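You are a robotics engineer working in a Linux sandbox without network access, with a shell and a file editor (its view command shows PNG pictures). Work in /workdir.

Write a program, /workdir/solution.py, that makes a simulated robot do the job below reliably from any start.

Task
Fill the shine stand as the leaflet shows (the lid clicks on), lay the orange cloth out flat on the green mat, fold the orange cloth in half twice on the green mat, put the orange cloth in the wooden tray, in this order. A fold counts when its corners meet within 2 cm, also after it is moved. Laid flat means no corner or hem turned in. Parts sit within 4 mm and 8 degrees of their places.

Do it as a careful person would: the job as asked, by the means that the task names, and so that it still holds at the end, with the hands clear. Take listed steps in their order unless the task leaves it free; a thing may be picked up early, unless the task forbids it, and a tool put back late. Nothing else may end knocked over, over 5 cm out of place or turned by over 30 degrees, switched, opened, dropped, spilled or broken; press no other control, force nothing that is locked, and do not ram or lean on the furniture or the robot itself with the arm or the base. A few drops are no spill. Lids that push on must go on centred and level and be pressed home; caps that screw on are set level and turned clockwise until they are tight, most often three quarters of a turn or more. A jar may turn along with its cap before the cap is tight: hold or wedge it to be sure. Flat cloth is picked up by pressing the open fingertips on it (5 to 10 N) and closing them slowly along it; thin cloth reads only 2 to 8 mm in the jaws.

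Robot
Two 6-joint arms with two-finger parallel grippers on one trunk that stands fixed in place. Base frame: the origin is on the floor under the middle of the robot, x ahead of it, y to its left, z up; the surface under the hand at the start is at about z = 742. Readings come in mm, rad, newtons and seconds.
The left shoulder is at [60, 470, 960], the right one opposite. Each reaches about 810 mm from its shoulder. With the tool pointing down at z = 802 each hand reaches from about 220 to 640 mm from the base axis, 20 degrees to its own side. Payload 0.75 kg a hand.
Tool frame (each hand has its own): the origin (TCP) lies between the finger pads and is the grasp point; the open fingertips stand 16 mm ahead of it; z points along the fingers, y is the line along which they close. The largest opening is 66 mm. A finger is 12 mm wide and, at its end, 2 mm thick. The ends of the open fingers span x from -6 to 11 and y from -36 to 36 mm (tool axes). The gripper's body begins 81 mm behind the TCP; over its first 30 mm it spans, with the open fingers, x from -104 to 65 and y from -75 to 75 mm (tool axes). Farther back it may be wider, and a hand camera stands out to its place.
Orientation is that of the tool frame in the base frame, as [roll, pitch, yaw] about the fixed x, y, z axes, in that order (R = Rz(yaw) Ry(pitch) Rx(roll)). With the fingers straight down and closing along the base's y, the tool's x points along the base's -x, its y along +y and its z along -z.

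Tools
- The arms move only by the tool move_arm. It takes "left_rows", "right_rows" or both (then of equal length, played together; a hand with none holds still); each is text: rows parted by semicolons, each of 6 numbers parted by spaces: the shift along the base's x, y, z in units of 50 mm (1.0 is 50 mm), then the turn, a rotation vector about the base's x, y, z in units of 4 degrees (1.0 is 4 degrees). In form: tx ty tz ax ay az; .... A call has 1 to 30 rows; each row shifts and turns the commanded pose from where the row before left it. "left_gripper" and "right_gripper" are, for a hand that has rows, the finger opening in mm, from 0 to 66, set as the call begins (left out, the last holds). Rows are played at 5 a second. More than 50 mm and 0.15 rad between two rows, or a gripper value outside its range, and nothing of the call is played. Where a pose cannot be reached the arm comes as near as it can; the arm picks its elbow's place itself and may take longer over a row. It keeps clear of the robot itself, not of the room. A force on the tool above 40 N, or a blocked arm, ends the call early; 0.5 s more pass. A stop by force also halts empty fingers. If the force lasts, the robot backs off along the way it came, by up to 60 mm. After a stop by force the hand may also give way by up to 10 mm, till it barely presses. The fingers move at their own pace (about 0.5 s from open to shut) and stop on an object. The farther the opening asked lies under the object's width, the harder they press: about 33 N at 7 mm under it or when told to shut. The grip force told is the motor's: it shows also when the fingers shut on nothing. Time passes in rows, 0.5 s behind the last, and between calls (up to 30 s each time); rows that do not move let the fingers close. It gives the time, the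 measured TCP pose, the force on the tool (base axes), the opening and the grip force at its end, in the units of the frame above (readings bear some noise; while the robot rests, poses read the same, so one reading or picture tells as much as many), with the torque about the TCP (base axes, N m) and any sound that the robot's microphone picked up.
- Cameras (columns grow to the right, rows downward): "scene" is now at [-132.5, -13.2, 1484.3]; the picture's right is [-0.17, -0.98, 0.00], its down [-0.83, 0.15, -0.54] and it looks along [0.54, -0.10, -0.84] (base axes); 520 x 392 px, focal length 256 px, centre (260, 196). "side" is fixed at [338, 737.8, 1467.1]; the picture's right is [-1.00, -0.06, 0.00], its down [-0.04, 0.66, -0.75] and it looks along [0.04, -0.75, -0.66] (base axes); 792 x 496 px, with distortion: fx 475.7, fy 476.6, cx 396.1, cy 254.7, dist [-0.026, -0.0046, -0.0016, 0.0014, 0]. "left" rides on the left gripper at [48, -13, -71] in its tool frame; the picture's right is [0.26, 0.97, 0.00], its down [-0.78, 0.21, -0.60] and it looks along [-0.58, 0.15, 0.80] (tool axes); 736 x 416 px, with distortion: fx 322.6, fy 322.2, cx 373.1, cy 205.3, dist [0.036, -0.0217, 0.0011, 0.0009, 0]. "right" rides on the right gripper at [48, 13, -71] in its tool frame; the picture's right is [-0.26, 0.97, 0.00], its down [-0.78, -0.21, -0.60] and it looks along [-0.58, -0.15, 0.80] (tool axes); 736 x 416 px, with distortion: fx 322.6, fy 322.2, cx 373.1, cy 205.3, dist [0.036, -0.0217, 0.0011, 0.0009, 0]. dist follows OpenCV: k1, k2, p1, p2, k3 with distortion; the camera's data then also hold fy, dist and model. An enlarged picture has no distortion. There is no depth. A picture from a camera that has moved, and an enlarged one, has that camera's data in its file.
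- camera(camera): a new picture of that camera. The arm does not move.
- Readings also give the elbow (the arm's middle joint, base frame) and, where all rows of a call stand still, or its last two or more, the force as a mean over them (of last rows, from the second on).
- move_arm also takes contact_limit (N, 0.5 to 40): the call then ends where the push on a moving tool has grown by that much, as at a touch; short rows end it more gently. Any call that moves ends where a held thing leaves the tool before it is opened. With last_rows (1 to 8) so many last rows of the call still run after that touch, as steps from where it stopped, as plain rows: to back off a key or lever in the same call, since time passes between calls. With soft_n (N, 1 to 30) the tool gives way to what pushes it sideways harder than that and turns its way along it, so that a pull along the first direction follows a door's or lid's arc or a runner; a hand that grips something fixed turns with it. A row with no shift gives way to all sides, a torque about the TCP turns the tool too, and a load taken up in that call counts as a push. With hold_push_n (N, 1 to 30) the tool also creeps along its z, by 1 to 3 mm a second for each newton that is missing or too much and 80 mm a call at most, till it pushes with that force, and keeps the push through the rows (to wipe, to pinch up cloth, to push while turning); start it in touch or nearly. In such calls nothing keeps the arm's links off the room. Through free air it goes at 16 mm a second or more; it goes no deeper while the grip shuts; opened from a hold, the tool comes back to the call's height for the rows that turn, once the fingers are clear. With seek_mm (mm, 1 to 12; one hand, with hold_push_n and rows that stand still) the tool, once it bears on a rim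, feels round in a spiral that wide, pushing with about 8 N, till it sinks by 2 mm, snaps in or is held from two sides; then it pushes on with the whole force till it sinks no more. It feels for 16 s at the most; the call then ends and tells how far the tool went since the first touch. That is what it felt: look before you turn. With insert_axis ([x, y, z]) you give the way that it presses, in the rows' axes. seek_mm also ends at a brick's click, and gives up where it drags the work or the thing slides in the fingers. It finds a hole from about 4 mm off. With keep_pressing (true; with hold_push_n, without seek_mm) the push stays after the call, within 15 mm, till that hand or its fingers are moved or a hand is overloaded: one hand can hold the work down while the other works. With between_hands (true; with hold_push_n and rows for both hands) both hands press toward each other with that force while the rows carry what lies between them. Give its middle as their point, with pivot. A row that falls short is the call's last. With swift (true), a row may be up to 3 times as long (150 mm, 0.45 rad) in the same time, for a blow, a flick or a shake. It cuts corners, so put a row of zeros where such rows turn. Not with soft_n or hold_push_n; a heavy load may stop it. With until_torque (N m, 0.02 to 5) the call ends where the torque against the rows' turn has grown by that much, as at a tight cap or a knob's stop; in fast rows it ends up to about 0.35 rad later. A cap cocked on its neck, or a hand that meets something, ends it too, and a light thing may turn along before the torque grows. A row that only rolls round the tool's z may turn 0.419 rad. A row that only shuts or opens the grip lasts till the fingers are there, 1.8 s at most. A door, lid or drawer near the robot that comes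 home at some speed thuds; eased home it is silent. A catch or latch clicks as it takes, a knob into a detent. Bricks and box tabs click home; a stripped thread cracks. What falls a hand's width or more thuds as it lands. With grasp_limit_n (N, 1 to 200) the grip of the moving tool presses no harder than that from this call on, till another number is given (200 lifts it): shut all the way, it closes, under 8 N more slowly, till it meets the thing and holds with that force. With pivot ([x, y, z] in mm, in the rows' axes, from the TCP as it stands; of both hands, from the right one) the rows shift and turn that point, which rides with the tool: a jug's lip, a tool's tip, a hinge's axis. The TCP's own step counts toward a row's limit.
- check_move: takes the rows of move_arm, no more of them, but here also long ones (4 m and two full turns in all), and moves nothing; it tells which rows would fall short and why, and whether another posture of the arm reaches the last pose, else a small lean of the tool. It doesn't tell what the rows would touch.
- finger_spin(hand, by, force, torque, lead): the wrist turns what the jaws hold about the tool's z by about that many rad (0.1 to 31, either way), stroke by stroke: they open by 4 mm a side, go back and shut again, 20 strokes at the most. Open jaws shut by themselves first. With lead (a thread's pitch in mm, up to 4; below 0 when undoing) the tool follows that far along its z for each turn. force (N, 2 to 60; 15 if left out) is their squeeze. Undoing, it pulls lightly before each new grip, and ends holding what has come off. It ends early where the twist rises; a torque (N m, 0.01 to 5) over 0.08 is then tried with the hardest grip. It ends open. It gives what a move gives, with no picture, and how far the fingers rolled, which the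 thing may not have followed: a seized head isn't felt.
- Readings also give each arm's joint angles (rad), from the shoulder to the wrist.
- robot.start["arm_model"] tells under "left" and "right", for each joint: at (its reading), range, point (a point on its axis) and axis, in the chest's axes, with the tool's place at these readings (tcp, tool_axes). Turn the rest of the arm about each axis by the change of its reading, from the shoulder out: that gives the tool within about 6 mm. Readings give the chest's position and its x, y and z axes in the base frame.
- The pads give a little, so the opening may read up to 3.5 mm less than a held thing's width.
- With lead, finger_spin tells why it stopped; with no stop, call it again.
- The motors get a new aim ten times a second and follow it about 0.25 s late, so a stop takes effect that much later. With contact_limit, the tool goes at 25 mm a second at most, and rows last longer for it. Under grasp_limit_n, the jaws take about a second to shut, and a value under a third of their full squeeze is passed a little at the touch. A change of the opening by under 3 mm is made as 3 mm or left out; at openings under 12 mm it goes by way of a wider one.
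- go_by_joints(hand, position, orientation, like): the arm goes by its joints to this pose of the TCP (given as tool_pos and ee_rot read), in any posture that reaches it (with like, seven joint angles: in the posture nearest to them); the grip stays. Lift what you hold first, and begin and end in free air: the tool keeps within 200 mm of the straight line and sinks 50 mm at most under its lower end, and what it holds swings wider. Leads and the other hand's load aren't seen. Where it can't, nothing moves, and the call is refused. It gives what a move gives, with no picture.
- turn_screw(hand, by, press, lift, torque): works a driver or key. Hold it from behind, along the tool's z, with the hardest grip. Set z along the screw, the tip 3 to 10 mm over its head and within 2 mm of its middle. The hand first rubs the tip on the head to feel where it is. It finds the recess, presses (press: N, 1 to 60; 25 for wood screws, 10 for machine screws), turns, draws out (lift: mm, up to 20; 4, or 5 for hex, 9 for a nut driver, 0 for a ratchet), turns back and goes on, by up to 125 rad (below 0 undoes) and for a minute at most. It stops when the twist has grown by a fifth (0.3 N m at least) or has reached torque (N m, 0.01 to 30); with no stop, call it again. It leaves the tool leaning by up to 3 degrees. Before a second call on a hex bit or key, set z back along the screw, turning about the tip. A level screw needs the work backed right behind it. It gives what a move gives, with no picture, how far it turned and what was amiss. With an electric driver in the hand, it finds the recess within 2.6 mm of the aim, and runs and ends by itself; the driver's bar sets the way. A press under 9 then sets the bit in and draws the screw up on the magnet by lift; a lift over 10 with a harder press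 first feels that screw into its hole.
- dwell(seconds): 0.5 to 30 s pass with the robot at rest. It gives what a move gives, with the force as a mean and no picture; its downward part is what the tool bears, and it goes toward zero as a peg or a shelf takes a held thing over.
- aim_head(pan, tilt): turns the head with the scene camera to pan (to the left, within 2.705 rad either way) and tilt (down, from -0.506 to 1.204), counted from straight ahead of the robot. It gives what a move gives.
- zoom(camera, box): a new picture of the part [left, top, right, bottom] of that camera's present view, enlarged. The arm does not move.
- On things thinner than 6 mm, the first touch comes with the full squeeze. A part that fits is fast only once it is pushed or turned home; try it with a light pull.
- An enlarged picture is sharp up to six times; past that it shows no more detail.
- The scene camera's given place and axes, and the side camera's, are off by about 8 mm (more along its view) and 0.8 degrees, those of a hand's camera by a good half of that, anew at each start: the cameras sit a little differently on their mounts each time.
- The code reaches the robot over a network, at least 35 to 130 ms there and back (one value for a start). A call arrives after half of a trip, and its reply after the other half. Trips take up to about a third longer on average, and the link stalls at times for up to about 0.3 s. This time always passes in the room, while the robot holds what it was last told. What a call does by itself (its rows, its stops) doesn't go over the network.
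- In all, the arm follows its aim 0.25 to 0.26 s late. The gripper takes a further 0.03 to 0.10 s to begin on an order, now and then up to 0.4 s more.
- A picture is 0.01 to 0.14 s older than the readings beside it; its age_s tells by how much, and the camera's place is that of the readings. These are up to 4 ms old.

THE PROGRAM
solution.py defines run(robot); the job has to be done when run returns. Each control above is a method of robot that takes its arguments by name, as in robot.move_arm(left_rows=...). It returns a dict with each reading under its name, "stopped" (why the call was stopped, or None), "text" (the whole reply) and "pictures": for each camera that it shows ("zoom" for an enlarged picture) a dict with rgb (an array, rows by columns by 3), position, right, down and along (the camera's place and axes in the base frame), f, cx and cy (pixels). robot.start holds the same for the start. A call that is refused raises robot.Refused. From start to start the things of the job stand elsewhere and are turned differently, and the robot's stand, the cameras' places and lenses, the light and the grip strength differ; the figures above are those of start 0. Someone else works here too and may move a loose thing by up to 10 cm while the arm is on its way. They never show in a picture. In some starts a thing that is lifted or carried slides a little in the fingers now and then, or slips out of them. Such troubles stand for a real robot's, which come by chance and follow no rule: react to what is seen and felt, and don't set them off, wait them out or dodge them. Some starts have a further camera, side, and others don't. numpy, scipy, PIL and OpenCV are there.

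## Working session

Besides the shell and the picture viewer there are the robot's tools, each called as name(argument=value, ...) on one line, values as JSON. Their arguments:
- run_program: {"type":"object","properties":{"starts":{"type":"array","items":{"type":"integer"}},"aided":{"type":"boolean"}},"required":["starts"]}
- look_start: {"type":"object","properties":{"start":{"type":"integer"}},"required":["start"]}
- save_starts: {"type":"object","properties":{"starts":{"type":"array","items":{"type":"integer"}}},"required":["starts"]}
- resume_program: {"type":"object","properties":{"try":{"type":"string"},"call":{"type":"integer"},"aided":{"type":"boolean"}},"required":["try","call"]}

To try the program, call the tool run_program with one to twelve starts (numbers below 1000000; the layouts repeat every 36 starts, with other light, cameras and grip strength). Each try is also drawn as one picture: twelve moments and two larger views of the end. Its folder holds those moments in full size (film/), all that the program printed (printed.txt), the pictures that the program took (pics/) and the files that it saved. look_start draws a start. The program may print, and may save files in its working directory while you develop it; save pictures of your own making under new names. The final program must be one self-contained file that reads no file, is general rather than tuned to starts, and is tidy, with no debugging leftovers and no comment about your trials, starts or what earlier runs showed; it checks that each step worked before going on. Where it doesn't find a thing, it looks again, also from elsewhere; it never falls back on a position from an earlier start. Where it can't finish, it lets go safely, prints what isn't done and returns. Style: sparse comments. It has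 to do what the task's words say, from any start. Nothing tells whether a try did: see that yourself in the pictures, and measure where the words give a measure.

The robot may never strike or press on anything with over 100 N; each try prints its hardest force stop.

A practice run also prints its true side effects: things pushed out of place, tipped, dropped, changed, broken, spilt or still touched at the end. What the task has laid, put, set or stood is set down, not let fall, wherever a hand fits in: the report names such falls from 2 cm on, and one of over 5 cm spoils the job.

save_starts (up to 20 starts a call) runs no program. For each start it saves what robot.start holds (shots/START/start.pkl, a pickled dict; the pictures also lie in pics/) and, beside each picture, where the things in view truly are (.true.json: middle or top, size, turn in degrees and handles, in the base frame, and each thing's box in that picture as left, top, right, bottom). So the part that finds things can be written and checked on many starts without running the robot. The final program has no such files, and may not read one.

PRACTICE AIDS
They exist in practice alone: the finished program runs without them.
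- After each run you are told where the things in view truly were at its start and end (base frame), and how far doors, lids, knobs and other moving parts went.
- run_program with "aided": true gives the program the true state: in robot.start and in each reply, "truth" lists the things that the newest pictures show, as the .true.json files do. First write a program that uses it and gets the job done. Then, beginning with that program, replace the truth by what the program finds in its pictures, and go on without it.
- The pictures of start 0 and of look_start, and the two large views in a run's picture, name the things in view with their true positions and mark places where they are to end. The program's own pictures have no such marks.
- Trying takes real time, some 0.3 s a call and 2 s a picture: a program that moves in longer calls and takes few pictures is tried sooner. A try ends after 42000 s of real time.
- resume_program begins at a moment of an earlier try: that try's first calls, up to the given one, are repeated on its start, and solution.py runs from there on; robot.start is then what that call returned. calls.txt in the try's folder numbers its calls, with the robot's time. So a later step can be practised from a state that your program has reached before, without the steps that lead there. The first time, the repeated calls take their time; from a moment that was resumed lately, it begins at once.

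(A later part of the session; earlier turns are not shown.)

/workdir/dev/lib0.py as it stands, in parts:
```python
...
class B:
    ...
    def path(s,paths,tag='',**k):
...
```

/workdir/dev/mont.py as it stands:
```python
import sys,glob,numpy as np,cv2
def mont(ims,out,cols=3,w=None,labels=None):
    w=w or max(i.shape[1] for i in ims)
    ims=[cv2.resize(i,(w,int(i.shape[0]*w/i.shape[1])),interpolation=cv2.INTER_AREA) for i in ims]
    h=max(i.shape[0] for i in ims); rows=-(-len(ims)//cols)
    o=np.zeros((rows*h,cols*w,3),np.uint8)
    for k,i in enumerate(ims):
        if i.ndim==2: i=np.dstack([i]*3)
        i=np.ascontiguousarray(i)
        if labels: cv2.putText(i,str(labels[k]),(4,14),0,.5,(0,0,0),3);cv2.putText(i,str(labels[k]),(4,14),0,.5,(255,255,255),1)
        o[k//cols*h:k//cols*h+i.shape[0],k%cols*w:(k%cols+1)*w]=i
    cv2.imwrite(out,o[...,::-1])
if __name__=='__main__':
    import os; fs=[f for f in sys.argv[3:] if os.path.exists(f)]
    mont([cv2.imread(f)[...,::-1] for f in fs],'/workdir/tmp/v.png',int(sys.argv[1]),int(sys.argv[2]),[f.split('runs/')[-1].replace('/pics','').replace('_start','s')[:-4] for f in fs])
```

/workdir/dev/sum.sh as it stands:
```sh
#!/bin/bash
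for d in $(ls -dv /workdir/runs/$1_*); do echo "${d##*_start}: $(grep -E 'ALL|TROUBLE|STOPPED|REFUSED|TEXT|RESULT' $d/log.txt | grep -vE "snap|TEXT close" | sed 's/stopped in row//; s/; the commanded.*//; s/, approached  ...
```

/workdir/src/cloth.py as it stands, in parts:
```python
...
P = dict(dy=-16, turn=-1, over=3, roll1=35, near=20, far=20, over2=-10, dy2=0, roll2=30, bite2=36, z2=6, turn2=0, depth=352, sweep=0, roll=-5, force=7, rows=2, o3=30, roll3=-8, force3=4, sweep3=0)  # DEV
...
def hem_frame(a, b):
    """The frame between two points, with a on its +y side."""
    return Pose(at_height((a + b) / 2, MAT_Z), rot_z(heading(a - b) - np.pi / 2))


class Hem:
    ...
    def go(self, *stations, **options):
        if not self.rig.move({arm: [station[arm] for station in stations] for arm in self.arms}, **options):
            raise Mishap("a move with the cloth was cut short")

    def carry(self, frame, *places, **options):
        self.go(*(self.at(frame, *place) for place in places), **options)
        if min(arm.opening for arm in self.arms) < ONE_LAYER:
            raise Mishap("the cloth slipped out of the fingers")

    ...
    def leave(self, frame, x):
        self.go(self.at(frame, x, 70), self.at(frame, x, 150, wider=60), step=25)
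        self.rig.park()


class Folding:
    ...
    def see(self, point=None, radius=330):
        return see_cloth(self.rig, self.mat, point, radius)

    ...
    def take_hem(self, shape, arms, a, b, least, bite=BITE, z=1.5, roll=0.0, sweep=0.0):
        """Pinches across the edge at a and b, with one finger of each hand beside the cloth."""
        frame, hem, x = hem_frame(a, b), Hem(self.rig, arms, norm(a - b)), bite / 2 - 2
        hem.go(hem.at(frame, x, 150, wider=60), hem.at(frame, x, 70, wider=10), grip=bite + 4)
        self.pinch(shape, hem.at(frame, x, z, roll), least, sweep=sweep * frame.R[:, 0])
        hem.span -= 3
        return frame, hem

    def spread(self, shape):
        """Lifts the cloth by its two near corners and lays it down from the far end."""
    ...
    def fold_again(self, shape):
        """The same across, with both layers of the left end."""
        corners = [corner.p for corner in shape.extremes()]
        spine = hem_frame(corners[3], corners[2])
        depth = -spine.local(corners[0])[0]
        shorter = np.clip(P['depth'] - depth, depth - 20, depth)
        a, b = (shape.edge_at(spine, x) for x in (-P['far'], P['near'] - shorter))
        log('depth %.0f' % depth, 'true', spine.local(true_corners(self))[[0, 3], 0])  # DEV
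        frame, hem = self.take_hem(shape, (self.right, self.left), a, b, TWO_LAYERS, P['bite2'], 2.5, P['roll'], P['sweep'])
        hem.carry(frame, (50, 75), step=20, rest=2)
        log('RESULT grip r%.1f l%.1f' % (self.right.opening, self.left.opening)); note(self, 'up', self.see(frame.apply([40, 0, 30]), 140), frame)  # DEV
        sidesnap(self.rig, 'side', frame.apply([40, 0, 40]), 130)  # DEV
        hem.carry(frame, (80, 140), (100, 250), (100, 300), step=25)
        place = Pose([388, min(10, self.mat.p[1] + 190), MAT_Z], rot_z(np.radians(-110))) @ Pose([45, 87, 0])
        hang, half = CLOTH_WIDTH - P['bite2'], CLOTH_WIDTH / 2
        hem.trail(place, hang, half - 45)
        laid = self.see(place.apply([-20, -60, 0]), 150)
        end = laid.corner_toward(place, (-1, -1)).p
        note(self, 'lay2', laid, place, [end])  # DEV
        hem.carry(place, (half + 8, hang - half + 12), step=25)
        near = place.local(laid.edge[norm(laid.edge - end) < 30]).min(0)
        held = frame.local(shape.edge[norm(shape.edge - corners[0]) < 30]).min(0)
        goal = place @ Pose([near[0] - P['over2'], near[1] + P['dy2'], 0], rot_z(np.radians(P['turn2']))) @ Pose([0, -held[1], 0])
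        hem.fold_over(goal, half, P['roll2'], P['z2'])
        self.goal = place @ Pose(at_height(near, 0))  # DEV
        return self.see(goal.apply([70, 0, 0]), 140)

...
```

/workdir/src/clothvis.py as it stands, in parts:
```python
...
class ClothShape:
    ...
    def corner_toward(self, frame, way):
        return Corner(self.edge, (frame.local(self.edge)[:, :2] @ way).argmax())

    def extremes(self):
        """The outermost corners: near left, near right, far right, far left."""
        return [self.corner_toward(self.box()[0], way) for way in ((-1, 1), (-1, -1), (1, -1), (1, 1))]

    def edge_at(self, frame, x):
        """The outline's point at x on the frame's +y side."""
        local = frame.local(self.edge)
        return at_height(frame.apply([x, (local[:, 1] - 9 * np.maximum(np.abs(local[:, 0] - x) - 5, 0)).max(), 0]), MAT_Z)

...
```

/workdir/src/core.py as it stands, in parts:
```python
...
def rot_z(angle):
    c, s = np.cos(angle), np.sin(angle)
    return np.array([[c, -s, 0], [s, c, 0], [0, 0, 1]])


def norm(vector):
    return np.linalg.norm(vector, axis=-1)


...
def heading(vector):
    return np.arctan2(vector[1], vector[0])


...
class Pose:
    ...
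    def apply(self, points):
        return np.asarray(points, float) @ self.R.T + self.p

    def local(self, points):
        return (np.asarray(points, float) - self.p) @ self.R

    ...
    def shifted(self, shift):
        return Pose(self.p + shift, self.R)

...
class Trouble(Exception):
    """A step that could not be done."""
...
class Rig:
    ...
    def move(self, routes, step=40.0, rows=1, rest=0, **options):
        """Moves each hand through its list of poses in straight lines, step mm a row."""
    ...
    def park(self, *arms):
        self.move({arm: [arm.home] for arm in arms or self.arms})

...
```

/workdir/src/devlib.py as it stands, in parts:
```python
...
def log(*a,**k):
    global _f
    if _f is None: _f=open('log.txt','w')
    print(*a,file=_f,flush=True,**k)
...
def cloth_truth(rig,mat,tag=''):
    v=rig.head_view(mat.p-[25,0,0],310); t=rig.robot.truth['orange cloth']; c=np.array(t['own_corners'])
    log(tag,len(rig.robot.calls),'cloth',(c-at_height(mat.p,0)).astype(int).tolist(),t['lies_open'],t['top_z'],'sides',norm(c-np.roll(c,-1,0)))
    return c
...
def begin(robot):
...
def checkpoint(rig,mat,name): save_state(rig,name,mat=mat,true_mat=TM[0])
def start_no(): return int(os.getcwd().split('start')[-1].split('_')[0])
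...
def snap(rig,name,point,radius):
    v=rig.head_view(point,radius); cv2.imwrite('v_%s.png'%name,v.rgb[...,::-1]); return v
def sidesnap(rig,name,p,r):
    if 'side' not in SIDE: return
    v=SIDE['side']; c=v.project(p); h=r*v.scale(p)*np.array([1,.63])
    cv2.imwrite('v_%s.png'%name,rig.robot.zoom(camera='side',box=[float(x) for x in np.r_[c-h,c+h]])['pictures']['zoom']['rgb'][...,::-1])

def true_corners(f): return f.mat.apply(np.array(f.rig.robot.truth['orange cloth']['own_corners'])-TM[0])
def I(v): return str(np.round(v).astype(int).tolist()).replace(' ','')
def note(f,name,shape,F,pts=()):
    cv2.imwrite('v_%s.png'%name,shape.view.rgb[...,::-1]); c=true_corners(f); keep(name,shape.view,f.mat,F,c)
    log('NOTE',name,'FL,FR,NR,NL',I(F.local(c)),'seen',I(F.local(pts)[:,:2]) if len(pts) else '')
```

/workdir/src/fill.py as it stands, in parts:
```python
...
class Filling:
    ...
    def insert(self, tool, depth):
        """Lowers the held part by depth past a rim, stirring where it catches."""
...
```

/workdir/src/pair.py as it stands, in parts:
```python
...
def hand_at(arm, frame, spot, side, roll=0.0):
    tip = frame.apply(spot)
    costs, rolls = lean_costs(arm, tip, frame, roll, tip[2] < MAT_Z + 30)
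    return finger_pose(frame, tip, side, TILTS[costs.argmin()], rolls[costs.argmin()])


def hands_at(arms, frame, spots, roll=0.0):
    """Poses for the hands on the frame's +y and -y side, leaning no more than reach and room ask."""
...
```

View /workdir/tmp/v.png

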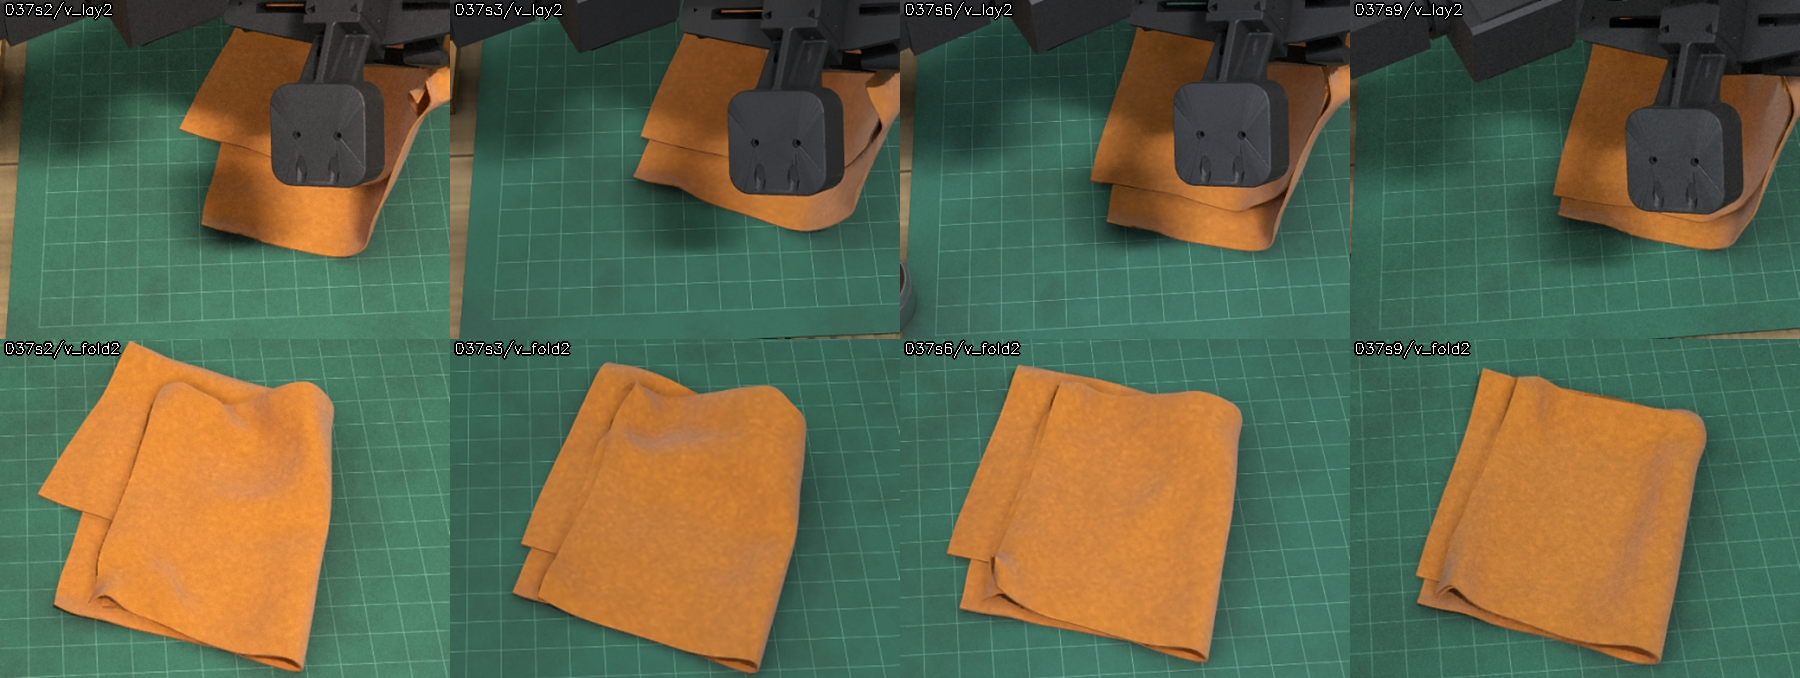

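```bash
cd /workdir && cat > src/exp8.py <<'EOF'
from cloth import *
rad=np.radians
def again(f,step,s):
    for k in range(3):
        try: return step(s)
        except Mishap as e:
            log('TROUBLE',step.__name__,e)
            if 'pinch' not in str(e) and 'moved' not in str(e): raise
            f.rig.move({a:[a.aim.shifted(-UP*15*(a.opening<15))] for a in f.rig.arms},step=10)
            f.rig.move({a:[a.aim.shifted(UP*110)] for a in f.rig.arms},grip=40,step=15); f.rig.park(); s=f.see()
    raise Trouble('gave up')
def first(robot):
    rig,mat=begin(robot); f=Folding(rig,mat)
    s=again(f,f.spread,f.see()); note(f,'flat',s,mat); log('RESULT flat',rig.robot.truth['orange cloth']['lies_open']); checkpoint(rig,mat,'flat')
    s=again(f,f.fold_once,s); note(f,'fold1',s,mat); log('RESULT f1',spread(true_corners(f),1)); checkpoint(rig,mat,'fold1')
    return f,s
def crease(f,s,inset=9,ys=(-102,0,80),force=8):
    rig,R=f.rig,f.right; c=[k.p for k in s.extremes()]; S=hem_frame(c[3],c[2])@Pose([0,0,0],rot_z(-np.pi/2))
    for y in ys:
        a,b=s.edge_at(S,-y+33),s.edge_at(S,-y-33); F=Pose((a+b)/2,rot_z(heading(a-b)))
        at=lambda z:hand_at(R,F,[0,-inset,3],1).shifted(UP*z)
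        rig.move({R:[at(max(30,min(100,R.aim.p[2]-765))),at(18)]},grip=66); rig.move({R:[at(0)]},step=6,free=False); rig.move({R:[at(0)]},rows=2,push=-UP*force); rig.move({R:[at(30)]},step=15)
    rig.move({R:[at(120)]}); rig.park(R); s=f.see(s.centre,200); note(f,'crease',s,f.mat); log('RESULT crease',spread(true_corners(f),1),rig.robot.truth['orange cloth']['top_z']); return s
def take2(f,shape):
    corners=[c.p for c in shape.extremes()]; spine=hem_frame(corners[3],corners[2]); depth=-spine.local(corners[0])[0]
    shorter=np.clip(P['depth']-depth,depth-20,depth); a,b=(shape.edge_at(spine,x) for x in (-P['far'],P['near']-shorter))
    frame,hem=f.take_hem(shape,(f.right,f.left),a,b,1.2,P['bite2'],2.5,P['roll'],P['sweep']); log('RESULT grip r%.1f l%.1f'%(f.right.opening,f.left.opening))
    return frame,hem,frame.local(shape.edge[norm(shape.edge-corners[0])<30]).min(0)
def pairs(f,F,tag,p=None):
    snap(f.rig,tag,F.apply([-20,-30,0]) if p is None else p,170); q=F.local(true_corners(f)); log('PAIR',tag,'NR-FR',I(q[2]-q[1]),'NR',I(q[2]),'NL-FL',I(q[3]-q[0]))
def combs(f,s):
    frame,hem,_=take2(f,s); hem.carry(frame,(80,140),(100,250),(100,300),step=25)
    G=Pose([388,10,MAT_Z],rot_z(rad(-100)))@Pose([45,87,0]); h=254
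    def A(x,z,y=0,t=0): w=np.sqrt(hem.span**2-t*t)/2; return hands_at(hem.arms,G,[[x,y+w,z-t/2],[x,y-w,z+t/2]])
    V=dict(std=[(-85,h+24),(33,h-25),(108,h-93)],long=[(-130,h+10),(-70,h-14),(110,h-25),(160,h-75)],
           fromfar=[(-85,h+24,70),(33,h-25),(108,h-93,-20)],fromnear=[(-85,h+24,-30),(33,h-25,40),(108,h-93,60)],
           nearup=[(-85,h+24,0,24),(33,h-25,0,24),(108,h-93)],neardown=[(-85,h+24,0,-24),(33,h-25,0,-24),(108,h-93)],
           deep=[(-130,h+24),(-40,h-25),(40,h-100),(160,h-100)],back=[(140,h+24),(22,h-25),(-53,h-93)],std2=[(-85,h+24),(33,h-25),(108,h-93)])
    for k,(name,v) in enumerate(V.items()):
        if k: hem.go(A(20,h+20),step=25)
        hem.go(A(v[0][0],h+44,*v[0][2:]),step=30,rest=5)
        if k in(0,4): pairs(f,G,'hang%d'%k); sidesnap(f.rig,'side%d'%k,G.apply([-85,0,130]),260)
        hem.go(*[A(*p) for p in v],step=25,rest=1); pairs(f,G,name)
EOF
cat > solution.py <<'EOF'
import sys; sys.path.insert(0,'/workdir/src')
from exp8 import *
def run(robot):
    n=start_no(); P.update(dy=-12,sweep=20,roll=-4)
    try:
        f,s=first(robot)
        if n in (2,6,10): s=crease(f,s)
        combs(f,s)
    except Trouble as e: log('TROUBLE',e)
EOF
```

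```text
(no output)
```

run_program(starts=[2,3,6,9,10], aided=true)

```text
start 2: the program ran to its end; ended at 177 s after 108 calls; force stops 0; side effects: sh cloth is still touched; picture: runs/038_start2/film.png
truly, at the start (base frame, mm): small wax tin middle [346.0, 220.0, 754.0], turned -91.0 degrees; white lotion bottle middle [277.0, 337.0, 775.0], turned 16.0 degrees; red shine brush middle [412.0, 205.0, 755.0], turned -93.0 degrees; dauber middle [405.0, 330.0, 797.0], turned -90.0 degrees; blue tin lid middle [487.0, 374.0, 745.0], turned 3.0 degrees; orange cloth middle [465.0, -57.0, 753.0], its own corners [[538.0, 55.0, 744.0], [622.0, -76.0, 743.0], [438.0, -206.0, 743.0], [276.0, 5.0, 743.0]], 52% lying open; green mat top [495.0, -100.0, 742.0], turned -90.0 degrees; wooden tray top [465.0, -450.0, 745.0], turned -90.0 degrees; steel shank middle [355.0, 450.0, 762.0], turned 0.0 degrees; cork filler middle [460.0, 450.0, 762.0], turned 0.0 degrees
truly, at the end (base frame, mm): small wax tin middle [346.0, 220.0, 754.0], turned -91.0 degrees; white lotion bottle middle [277.0, 337.0, 775.0], turned 16.0 degrees; red shine brush middle [412.0, 205.0, 755.0], turned -93.0 degrees; dauber middle [405.0, 330.0, 797.0], turned -90.0 degrees; blue tin lid middle [487.0, 374.0, 745.0], turned 3.0 degrees; orange cloth middle [441.0, -101.0, 802.0], its own corners [[356.0, -133.0, 900.0], [398.0, 28.0, 743.0], [361.0, 10.0, 750.0], [362.0, -129.0, 903.0]], 32% lying open; green mat top [495.0, -100.0, 742.0], turned -90.0 degrees; wooden tray top [465.0, -450.0, 745.0], turned -90.0 degrees; wooden tray middle [465.0, -450.0, 753.0], turned -90.0 degrees; leaflet middle [831.0, 47.0, 873.0], turned -89.0 degrees

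start 3: the program ran to its end; ended at 164 s after 91 calls; force stops 0; side effects: sh cloth is still touched; picture: runs/038_start3/film.png
truly, at the start (base frame, mm): small wax tin middle [305.0, 183.0, 754.0], turned 148.0 degrees; white lotion bottle middle [502.0, 366.0, 775.0], turned 154.0 degrees; red shine brush middle [406.0, 233.0, 755.0], turned -81.0 degrees; dauber middle [405.0, 330.0, 797.0], turned -90.0 degrees; blue tin lid middle [332.0, 305.0, 745.0], turned -2.0 degrees; orange cloth middle [461.0, -102.0, 753.0], its own corners [[550.0, -2.0, 744.0], [613.0, -147.0, 743.0], [410.0, -242.0, 743.0], [287.0, -8.0, 743.0]], 52% lying open; green mat top [495.0, -100.0, 742.0], turned -90.0 degrees; wooden tray top [465.0, -450.0, 745.0], turned -90.0 degrees; steel shank middle [355.0, 450.0, 762.0], turned 0.0 degrees; cork filler middle [460.0, 450.0, 762.0], turned 0.0 degrees; pale heel lift middle [355.0, 541.0, 763.0], turned -90.0 degrees; dark heel lift middle [460.0, 541.0, 763.0], turned -90.0 degrees
truly, at the end (base frame, mm): small wax tin middle [305.0, 183.0, 754.0], turned 148.0 degrees; white lotion bottle middle [502.0, 366.0, 775.0], turned 154.0 degrees; red shine brush middle [406.0, 233.0, 755.0], turned -81.0 degrees; dauber middle [405.0, 330.0, 797.0], turned -90.0 degrees; blue tin lid middle [332.0, 305.0, 745.0], turned -2.0 degrees; orange cloth middle [448.0, -103.0, 808.0], its own corners [[359.0, -136.0, 905.0], [397.0, 16.0, 744.0], [376.0, 13.0, 751.0], [359.0, -122.0, 931.0]], 31% lying open; green mat top [495.0, -100.0, 742.0], turned -90.0 degrees; wooden tray top [465.0, -450.0, 745.0], turned -90.0 degrees; wooden tray middle [465.0, -450.0, 753.0], turned -90.0 degrees; leaflet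 middle [829.0, 100.0, 873.0], turned -90.0 degrees

start 6: the program ran to its end; ended at 177 s after 104 calls; force stops 0; side effects: sh cloth is still touched; picture: runs/038_start6/film.png
truly, at the start (base frame, mm): small wax tin middle [318.0, 138.0, 756.0], turned -92.0 degrees; white lotion bottle middle [314.0, 367.0, 775.0], turned -25.0 degrees; red shine brush middle [323.0, 255.0, 755.0], turned 140.0 degrees; dauber middle [405.0, 330.0, 797.0], turned -90.0 degrees; blue tin lid middle [543.0, 363.0, 745.0], turned -177.0 degrees; orange cloth middle [486.0, -140.0, 753.0], its own corners [[595.0, -63.0, 744.0], [622.0, -219.0, 743.0], [403.0, -266.0, 743.0], [335.0, -11.0, 743.0]], 52% lying open; green mat top [495.0, -100.0, 742.0], turned -90.0 degrees; wooden tray top [465.0, -450.0, 745.0], turned -90.0 degrees; steel shank middle [355.0, 450.0, 762.0], turned 0.0 degrees; cork filler middle [460.0, 450.0, 762.0], turned 0.0 degrees
truly, at the end (base frame, mm): small wax tin middle [318.0, 138.0, 756.0], turned -92.0 degrees; white lotion bottle middle [314.0, 367.0, 775.0], turned -25.0 degrees; red shine brush middle [323.0, 255.0, 755.0], turned 140.0 degrees; dauber middle [405.0, 330.0, 797.0], turned -90.0 degrees; blue tin lid middle [543.0, 363.0, 745.0], turned -177.0 degrees; orange cloth middle [461.0, -107.0, 804.0], its own corners [[366.0, -142.0, 894.0], [409.0, 19.0, 744.0], [392.0, 9.0, 751.0], [372.0, -138.0, 905.0]], 31% lying open; green mat top [495.0, -100.0, 742.0], turned -90.0 degrees; wooden tray top [465.0, -450.0, 745.0], turned -90.0 degrees; wooden tray middle [465.0, -450.0, 753.0], turned -90.0 degrees; leaflet middle [829.0, 100.0, 873.0], turned -90.0 degrees

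start 9: the program ran to its end; ended at 159 s after 89 calls; force stops 0; side effects: sh cloth is still touched; picture: runs/038_start9/film.png
truly, at the start (base frame, mm): small wax tin middle [344.0, 170.0, 754.0], turned -172.0 degrees; white lotion bottle middle [506.0, 380.0, 775.0], turned -176.0 degrees; red shine brush middle [409.0, 196.0, 755.0], turned -93.0 degrees; dauber middle [405.0, 330.0, 797.0], turned -90.0 degrees; blue tin lid middle [342.0, 270.0, 745.0], turned 82.0 degrees; orange cloth middle [488.0, -37.0, 753.0], its own corners [[560.0, 77.0, 744.0], [645.0, -59.0, 743.0], [465.0, -181.0, 743.0], [301.0, 25.0, 743.0]], 52% lying open; green mat top [495.0, -100.0, 742.0], turned -90.0 degrees; wooden tray top [465.0, -450.0, 745.0], turned -90.0 degrees; steel shank middle [355.0, 450.0, 762.0], turned 0.0 degrees; wooden tray middle [465.0, -450.0, 753.0], turned -90.0 degrees; cork filler middle [460.0, 450.0, 762.0], turned 0.0 degrees
truly, at the end (base frame, mm): small wax tin middle [344.0, 170.0, 754.0], turned -172.0 degrees; white lotion bottle middle [506.0, 380.0, 775.0], turned -176.0 degrees; red shine brush middle [409.0, 196.0, 755.0], turned -93.0 degrees; dauber middle [405.0, 330.0, 797.0], turned -90.0 degrees; blue tin lid middle [342.0, 270.0, 745.0], turned 82.0 degrees; orange cloth middle [445.0, -118.0, 806.0], its own corners [[355.0, -147.0, 905.0], [400.0, 6.0, 746.0], [384.0, 4.0, 751.0], [357.0, -135.0, 930.0]], 30% lying open; green mat top [495.0, -100.0, 742.0], turned -90.0 degrees; wooden tray top [465.0, -450.0, 745.0], turned -90.0 degrees; wooden tray middle [465.0, -450.0, 753.0], turned -90.0 degrees; leaflet middle [829.0, 100.0, 873.0], turned -90.0 degrees

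start 10: the program ran to its end; ended at 192 s after 105 calls; force stops 0; side effects: sh cloth is still touched; picture: runs/038_start10/film.png
truly, at the start (base frame, mm): small wax tin middle [313.0, 166.0, 754.0], turned 143.0 degrees; white lotion bottle middle [367.0, 384.0, 775.0], turned 167.0 degrees; red shine brush middle [405.0, 229.0, 755.0], turned -80.0 degrees; dauber middle [405.0, 330.0, 797.0], turned -90.0 degrees; blue tin lid middle [320.0, 289.0, 745.0], turned -137.0 degrees; orange cloth middle [512.0, -76.0, 753.0], its own corners [[587.0, 34.0, 743.0], [668.0, -104.0, 743.0], [482.0, -224.0, 743.0], [328.0, -9.0, 745.0]], 52% lying open; green mat top [495.0, -100.0, 742.0], turned -90.0 degrees; wooden tray top [465.0, -450.0, 745.0], turned -90.0 degrees; steel shank middle [355.0, 450.0, 762.0], turned 0.0 degrees; cork filler middle [460.0, 450.0, 762.0], turned 0.0 degrees
truly, at the end (base frame, mm): small wax tin middle [313.0, 166.0, 754.0], turned 143.0 degrees; white lotion bottle middle [367.0, 384.0, 775.0], turned 167.0 degrees; red shine brush middle [405.0, 229.0, 755.0], turned -80.0 degrees; dauber middle [405.0, 330.0, 797.0], turned -90.0 degrees; blue tin lid middle [320.0, 289.0, 745.0], turned -137.0 degrees; orange cloth middle [463.0, -104.0, 805.0], its own corners [[363.0, -138.0, 895.0], [420.0, 20.0, 745.0], [390.0, 11.0, 753.0], [370.0, -136.0, 903.0]], 31% lying open; wooden tray top [465.0, -450.0, 745.0], turned -90.0 degrees; wooden tray middle [465.0, -450.0, 753.0], turned -90.0 degrees; leaflet middle [830.0, 115.0, 873.0], turned -91.0 degrees
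```

```bash
cd /workdir && dev/sum.sh 038 100 | sed 's/RESULT //g'; for t in hang0 std long fromfar fromnear hang4 nearup neardown deep back std2; do echo "$t: $(for n in 2 6 10 3 9; do grep -h "PAIR $t " runs/038_start$n/log.txt | awk '{printf "%-14s %-15s| ", $4, $6}'; done)"; done;  python3 dev/mont.py 4 450 runs/038_start{2,6,10}/v_crease.png runs/038_start2/v_std.png runs/038_start{2,3,6,9}/v_side0.png
```

```text
2: flat 0.99|f1 xy 13 3d 13 [[-5, -7, 0], [-9, -8, 2]]|crease xy 16 3d 16 [[-2, -3, 0], [-14, -7, 0]] 756.0|grip r2.5 l4.0| 
3: flat 0.99|f1 xy 10 3d 10 [[4, -9, 2], [-5, -7, 0]]|grip r2.4 l3.0| 
6: flat 0.99|f1 xy 10 3d 10 [[8, -4, 2], [-3, -9, 0]]|crease xy 9 3d 10 [[8, -4, 2], [-1, -8, 1]] 755.0|grip r7.8 l4.6| 
9: flat 1.0|f1 xy 11 3d 11 [[0, -10, 2], [-3, -9, 0]]|grip r2.4 l2.8| 
10: flat 1.0|f1 xy 9 3d 10 [[6, -6, 3], [-5, -7, 0]]|crease xy 11 3d 11 [[8, -6, 2], [-2, -7, 0]] 758.0|grip r3.1 l4.2| 
hang0: [3,-31,7]      [-104,-115,37] | [0,-3,-2]      [-98,-82,28]   | [0,-20,7]      [-99,-93,35]   | [13,-13,-4]    [-88,-78,25]   | [8,-11,-2]     [-92,-92,28]   | 
std: [13,-30,9]     [-38,-120,12]  | [7,-11,7]      [-42,-92,11]   | [21,-30,9]     [-36,-102,11]  | [3,-17,7]      [-39,-104,11]  | [8,-24,7]      [-46,-88,10]   | 
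long: [16,-29,10]    [39,-102,12]   | [6,-10,4]      [22,-79,8]     | [16,-27,8]     [42,-96,11]    | [5,-14,6]      [33,-95,10]    | [12,-12,3]     [40,-86,8]     | 
fromfar: [10,-32,10]    [-42,-106,12]  | [4,-9,3]       [-60,-79,7]    | [12,-33,8]     [-48,-96,11]   | [1,-12,3]      [-54,-84,8]    | [5,-13,5]      [-51,-81,9]    | 
fromnear: [41,-38,10]    [2,-87,11]     | [42,-24,9]     [-10,-62,10]   | [31,-29,8]     [-1,-71,10]    | [9,-19,7]      [-12,-62,11]   | [17,-23,5]     [-12,-56,8]    | 
hang4: [17,-24,8]     [-93,-147,53]  | [-6,-9,2]      [-96,-114,38]  | [-6,-19,12]    [-99,-133,52]  | [25,-13,-3]    [-74,-130,48]  | [19,-8,-2]     [-71,-118,42]  | 
nearup: [23,-36,2]     [-12,-140,4]   | [13,-18,7]     [-17,-119,10]  | [31,-27,9]     [-4,-129,11]   | [45,10,12]     [29,-82,13]    | [8,-15,5]      [-18,-121,9]   | 
neardown: [23,-48,8]     [-47,-87,9]    | [7,-21,7]      [-50,-68,10]   | [13,-37,9]     [-50,-58,11]   | [6,-22,8]      [-47,-63,10]   | [5,-13,5]      [-52,-55,9]    | 
deep: [17,-34,7]     [6,-111,8]     | [8,-16,7]      [2,-89,10]     | [16,-33,7]     [7,-96,11]     | [8,-18,8]      [17,-100,10]   | [11,-19,5]     [9,-99,9]      | 
back: [-4,-28,0]     [104,-113,1]   | [8,-12,0]      [115,-87,1]    | [-8,-36,0]     [99,-95,1]     | [11,-13,0]     [115,-88,1]    | [4,-10,0]      [119,-83,1]    | 
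std2: [24,-34,7]     [-38,-114,8]   | [13,-15,7]     [-45,-88,9]    | [14,-28,8]     [-43,-87,11]   | [6,-20,7]      [-42,-93,9]    | [5,-15,5]      [-44,-88,9]    | 
```

View /workdir/tmp/v.png

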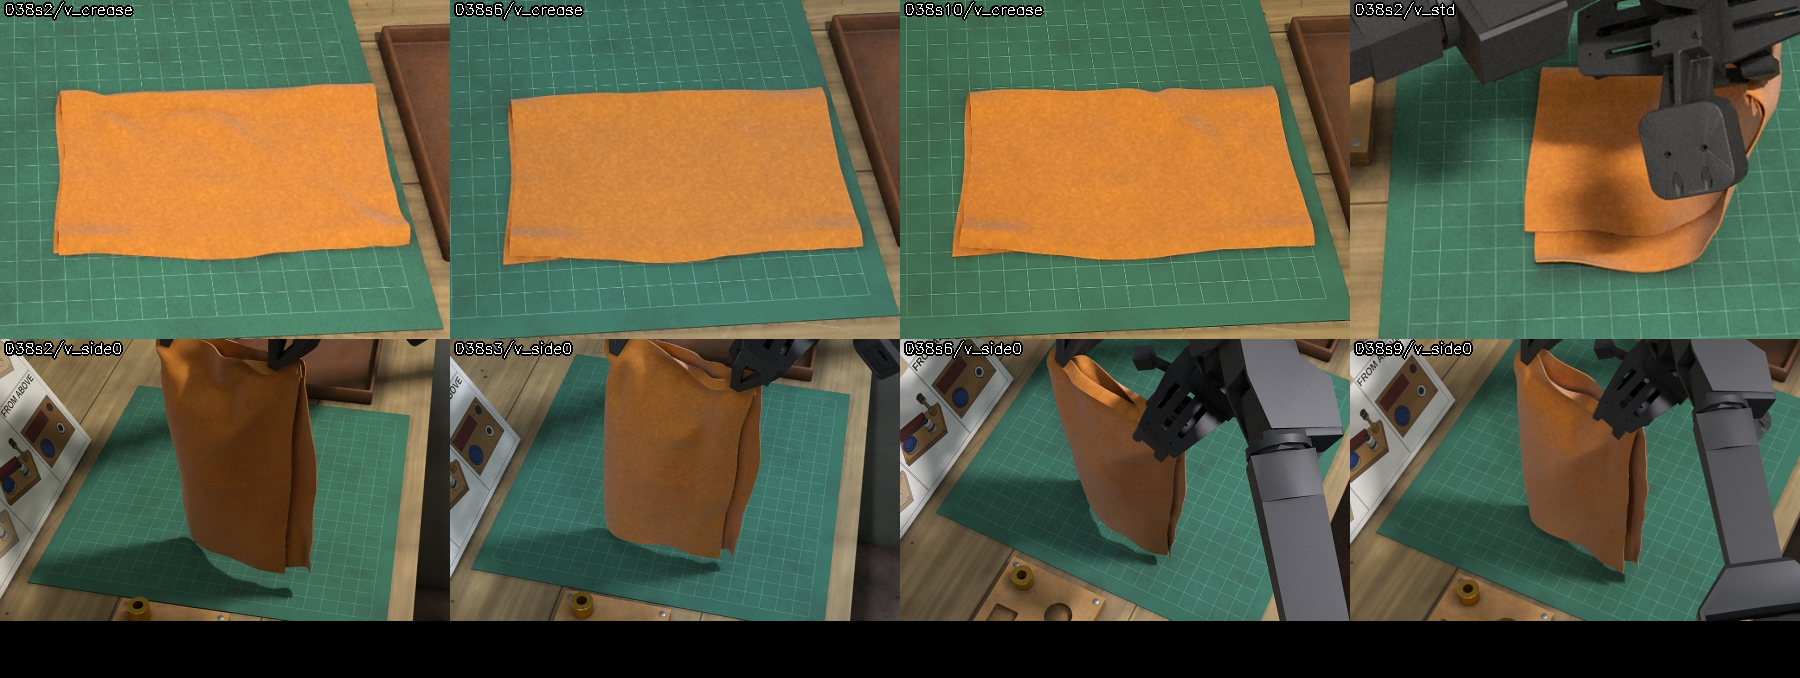

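```bash
cd /workdir; grep -A9 "def unroll" src/exp4.py; cat >> src/exp8.py <<'EOF'
def tr(f,G,tag,side=True):
    snap(f.rig,tag,G.apply([-30,20,0]),120); c=true_corners(f); log('TR',tag,spread(c,2),I(G.local(c)))
    if side: sidesnap(f.rig,'s'+tag,G.apply([-30,40,10]),110)
def flip2(f,s,how='stroke',x0=-32,h=21):
    rig=f.rig; frame,hem,held=take2(f,s)
    xf=frame.local([frame.p[0],min(-110,f.mat.p[1]+28),MAT_Z])[0]; r=103; T=110; xh=xf-254+.43*T
    hem.carry(frame,(20,60),(xh+30,.8*T),(xh,T),(xf-36-r,T),step=20,rest=2)
    laid=f.see(frame.apply([xf-30,0,0]),160); end=laid.corner_toward(frame,(1,-1)).p; q=frame.local(laid.edge[norm(laid.edge-end)<30])
    C=frame@Pose([q[:,0].max(),q[:,1].min(),0]); G=C@Pose([-5,-held[1],0]); note(f,'apex',laid,C)
    hem.carry(G,(x0-.6*r,.8*T),(x0-.3*r,.56*T),(x0-.09*r,.3*T+4),(x0,h),step=15); st(rig,'over'); tr(f,C,'over')
    if how=='stroke':
        hem.go(hem.at(G,x0,h),grip=26); hem.go(hem.at(G,18,h),step=10)
    elif how=='pin':
        hem.go(hem.at(G,x0,6),step=8,free=False); hem.go(hem.at(G,x0,6),push=-3*UP); hem.go(hem.at(G,x0+22,6),rows=2,grip=44,push=-3*UP); tr(f,C,'pinned')
        hem.go(hem.at(G,x0+22,h-2),hem.at(G,25,h-2),step=10)
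    hem.go({a:a.aim.shifted(UP*40) for a in hem.arms},step=15); tr(f,C,'free')
    hem.go(hem.at(G,-36,45),grip=0); hem.go(hem.at(G,-36,20),hem.at(G,-36,6),step=8,free=False); hem.go(hem.at(G,-36,6),push=-2*UP)
    hem.go(hem.at(G,-19,6),rows=2,grip=34,push=-2*UP); tr(f,C,'ironed')
    hem.go({a:a.aim.shifted(UP*40) for a in hem.arms},step=15); hem.leave(G,-19); tr(f,C,'fold2'); checkpoint(rig,f.mat,'fold2')
    return f.see(G.apply([-70,0,0]),140)
EOF
cat > solution.py <<'EOF'
import sys; sys.path.insert(0,'/workdir/src')
from exp8 import *
def run(robot):
    n=start_no(); P.update(dy=-13,sweep=20,roll=-4)
    try:
        f,s=first(robot)
        flip2(f,s,'pin' if n in (3,9,11) else 'stroke')
    except Trouble as e: log('TROUBLE',e)
EOF
```

```text
def unroll(H,G,x,h,wide=24,end=14):
    H.go(H.at(G,x,h),grip=wide,rows=1); H.go(H.at(G,x+36+end,h),step=10)
def regrip(H,G,x,h,z):
    H.go(H.at(G,x,h),grip=24,rows=1); H.go(H.at(G,x+24,h),H.at(G,x+20,z),step=8)
    H.go(H.at(G,x+20,z),grip=0,rows=1); st(H.rig,'regrip')
def press(H,G,x,z,wide=24):
    H.go(H.at(G,x+wide/2+9,z+12),H.at(G,x+wide/2+12,z+6),H.at(G,x+wide/2+13,z),step=4,free=False); H.go(H.at(G,x+wide/2+13,z),rows=2,push=-UP*4)
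def finish(rig,mat,H,G,how,z,order,tag,x=-30):
    T=lambda t:trace(rig,mat,H,G,t,order); h=z+15
    if how in('brush','press'):
```

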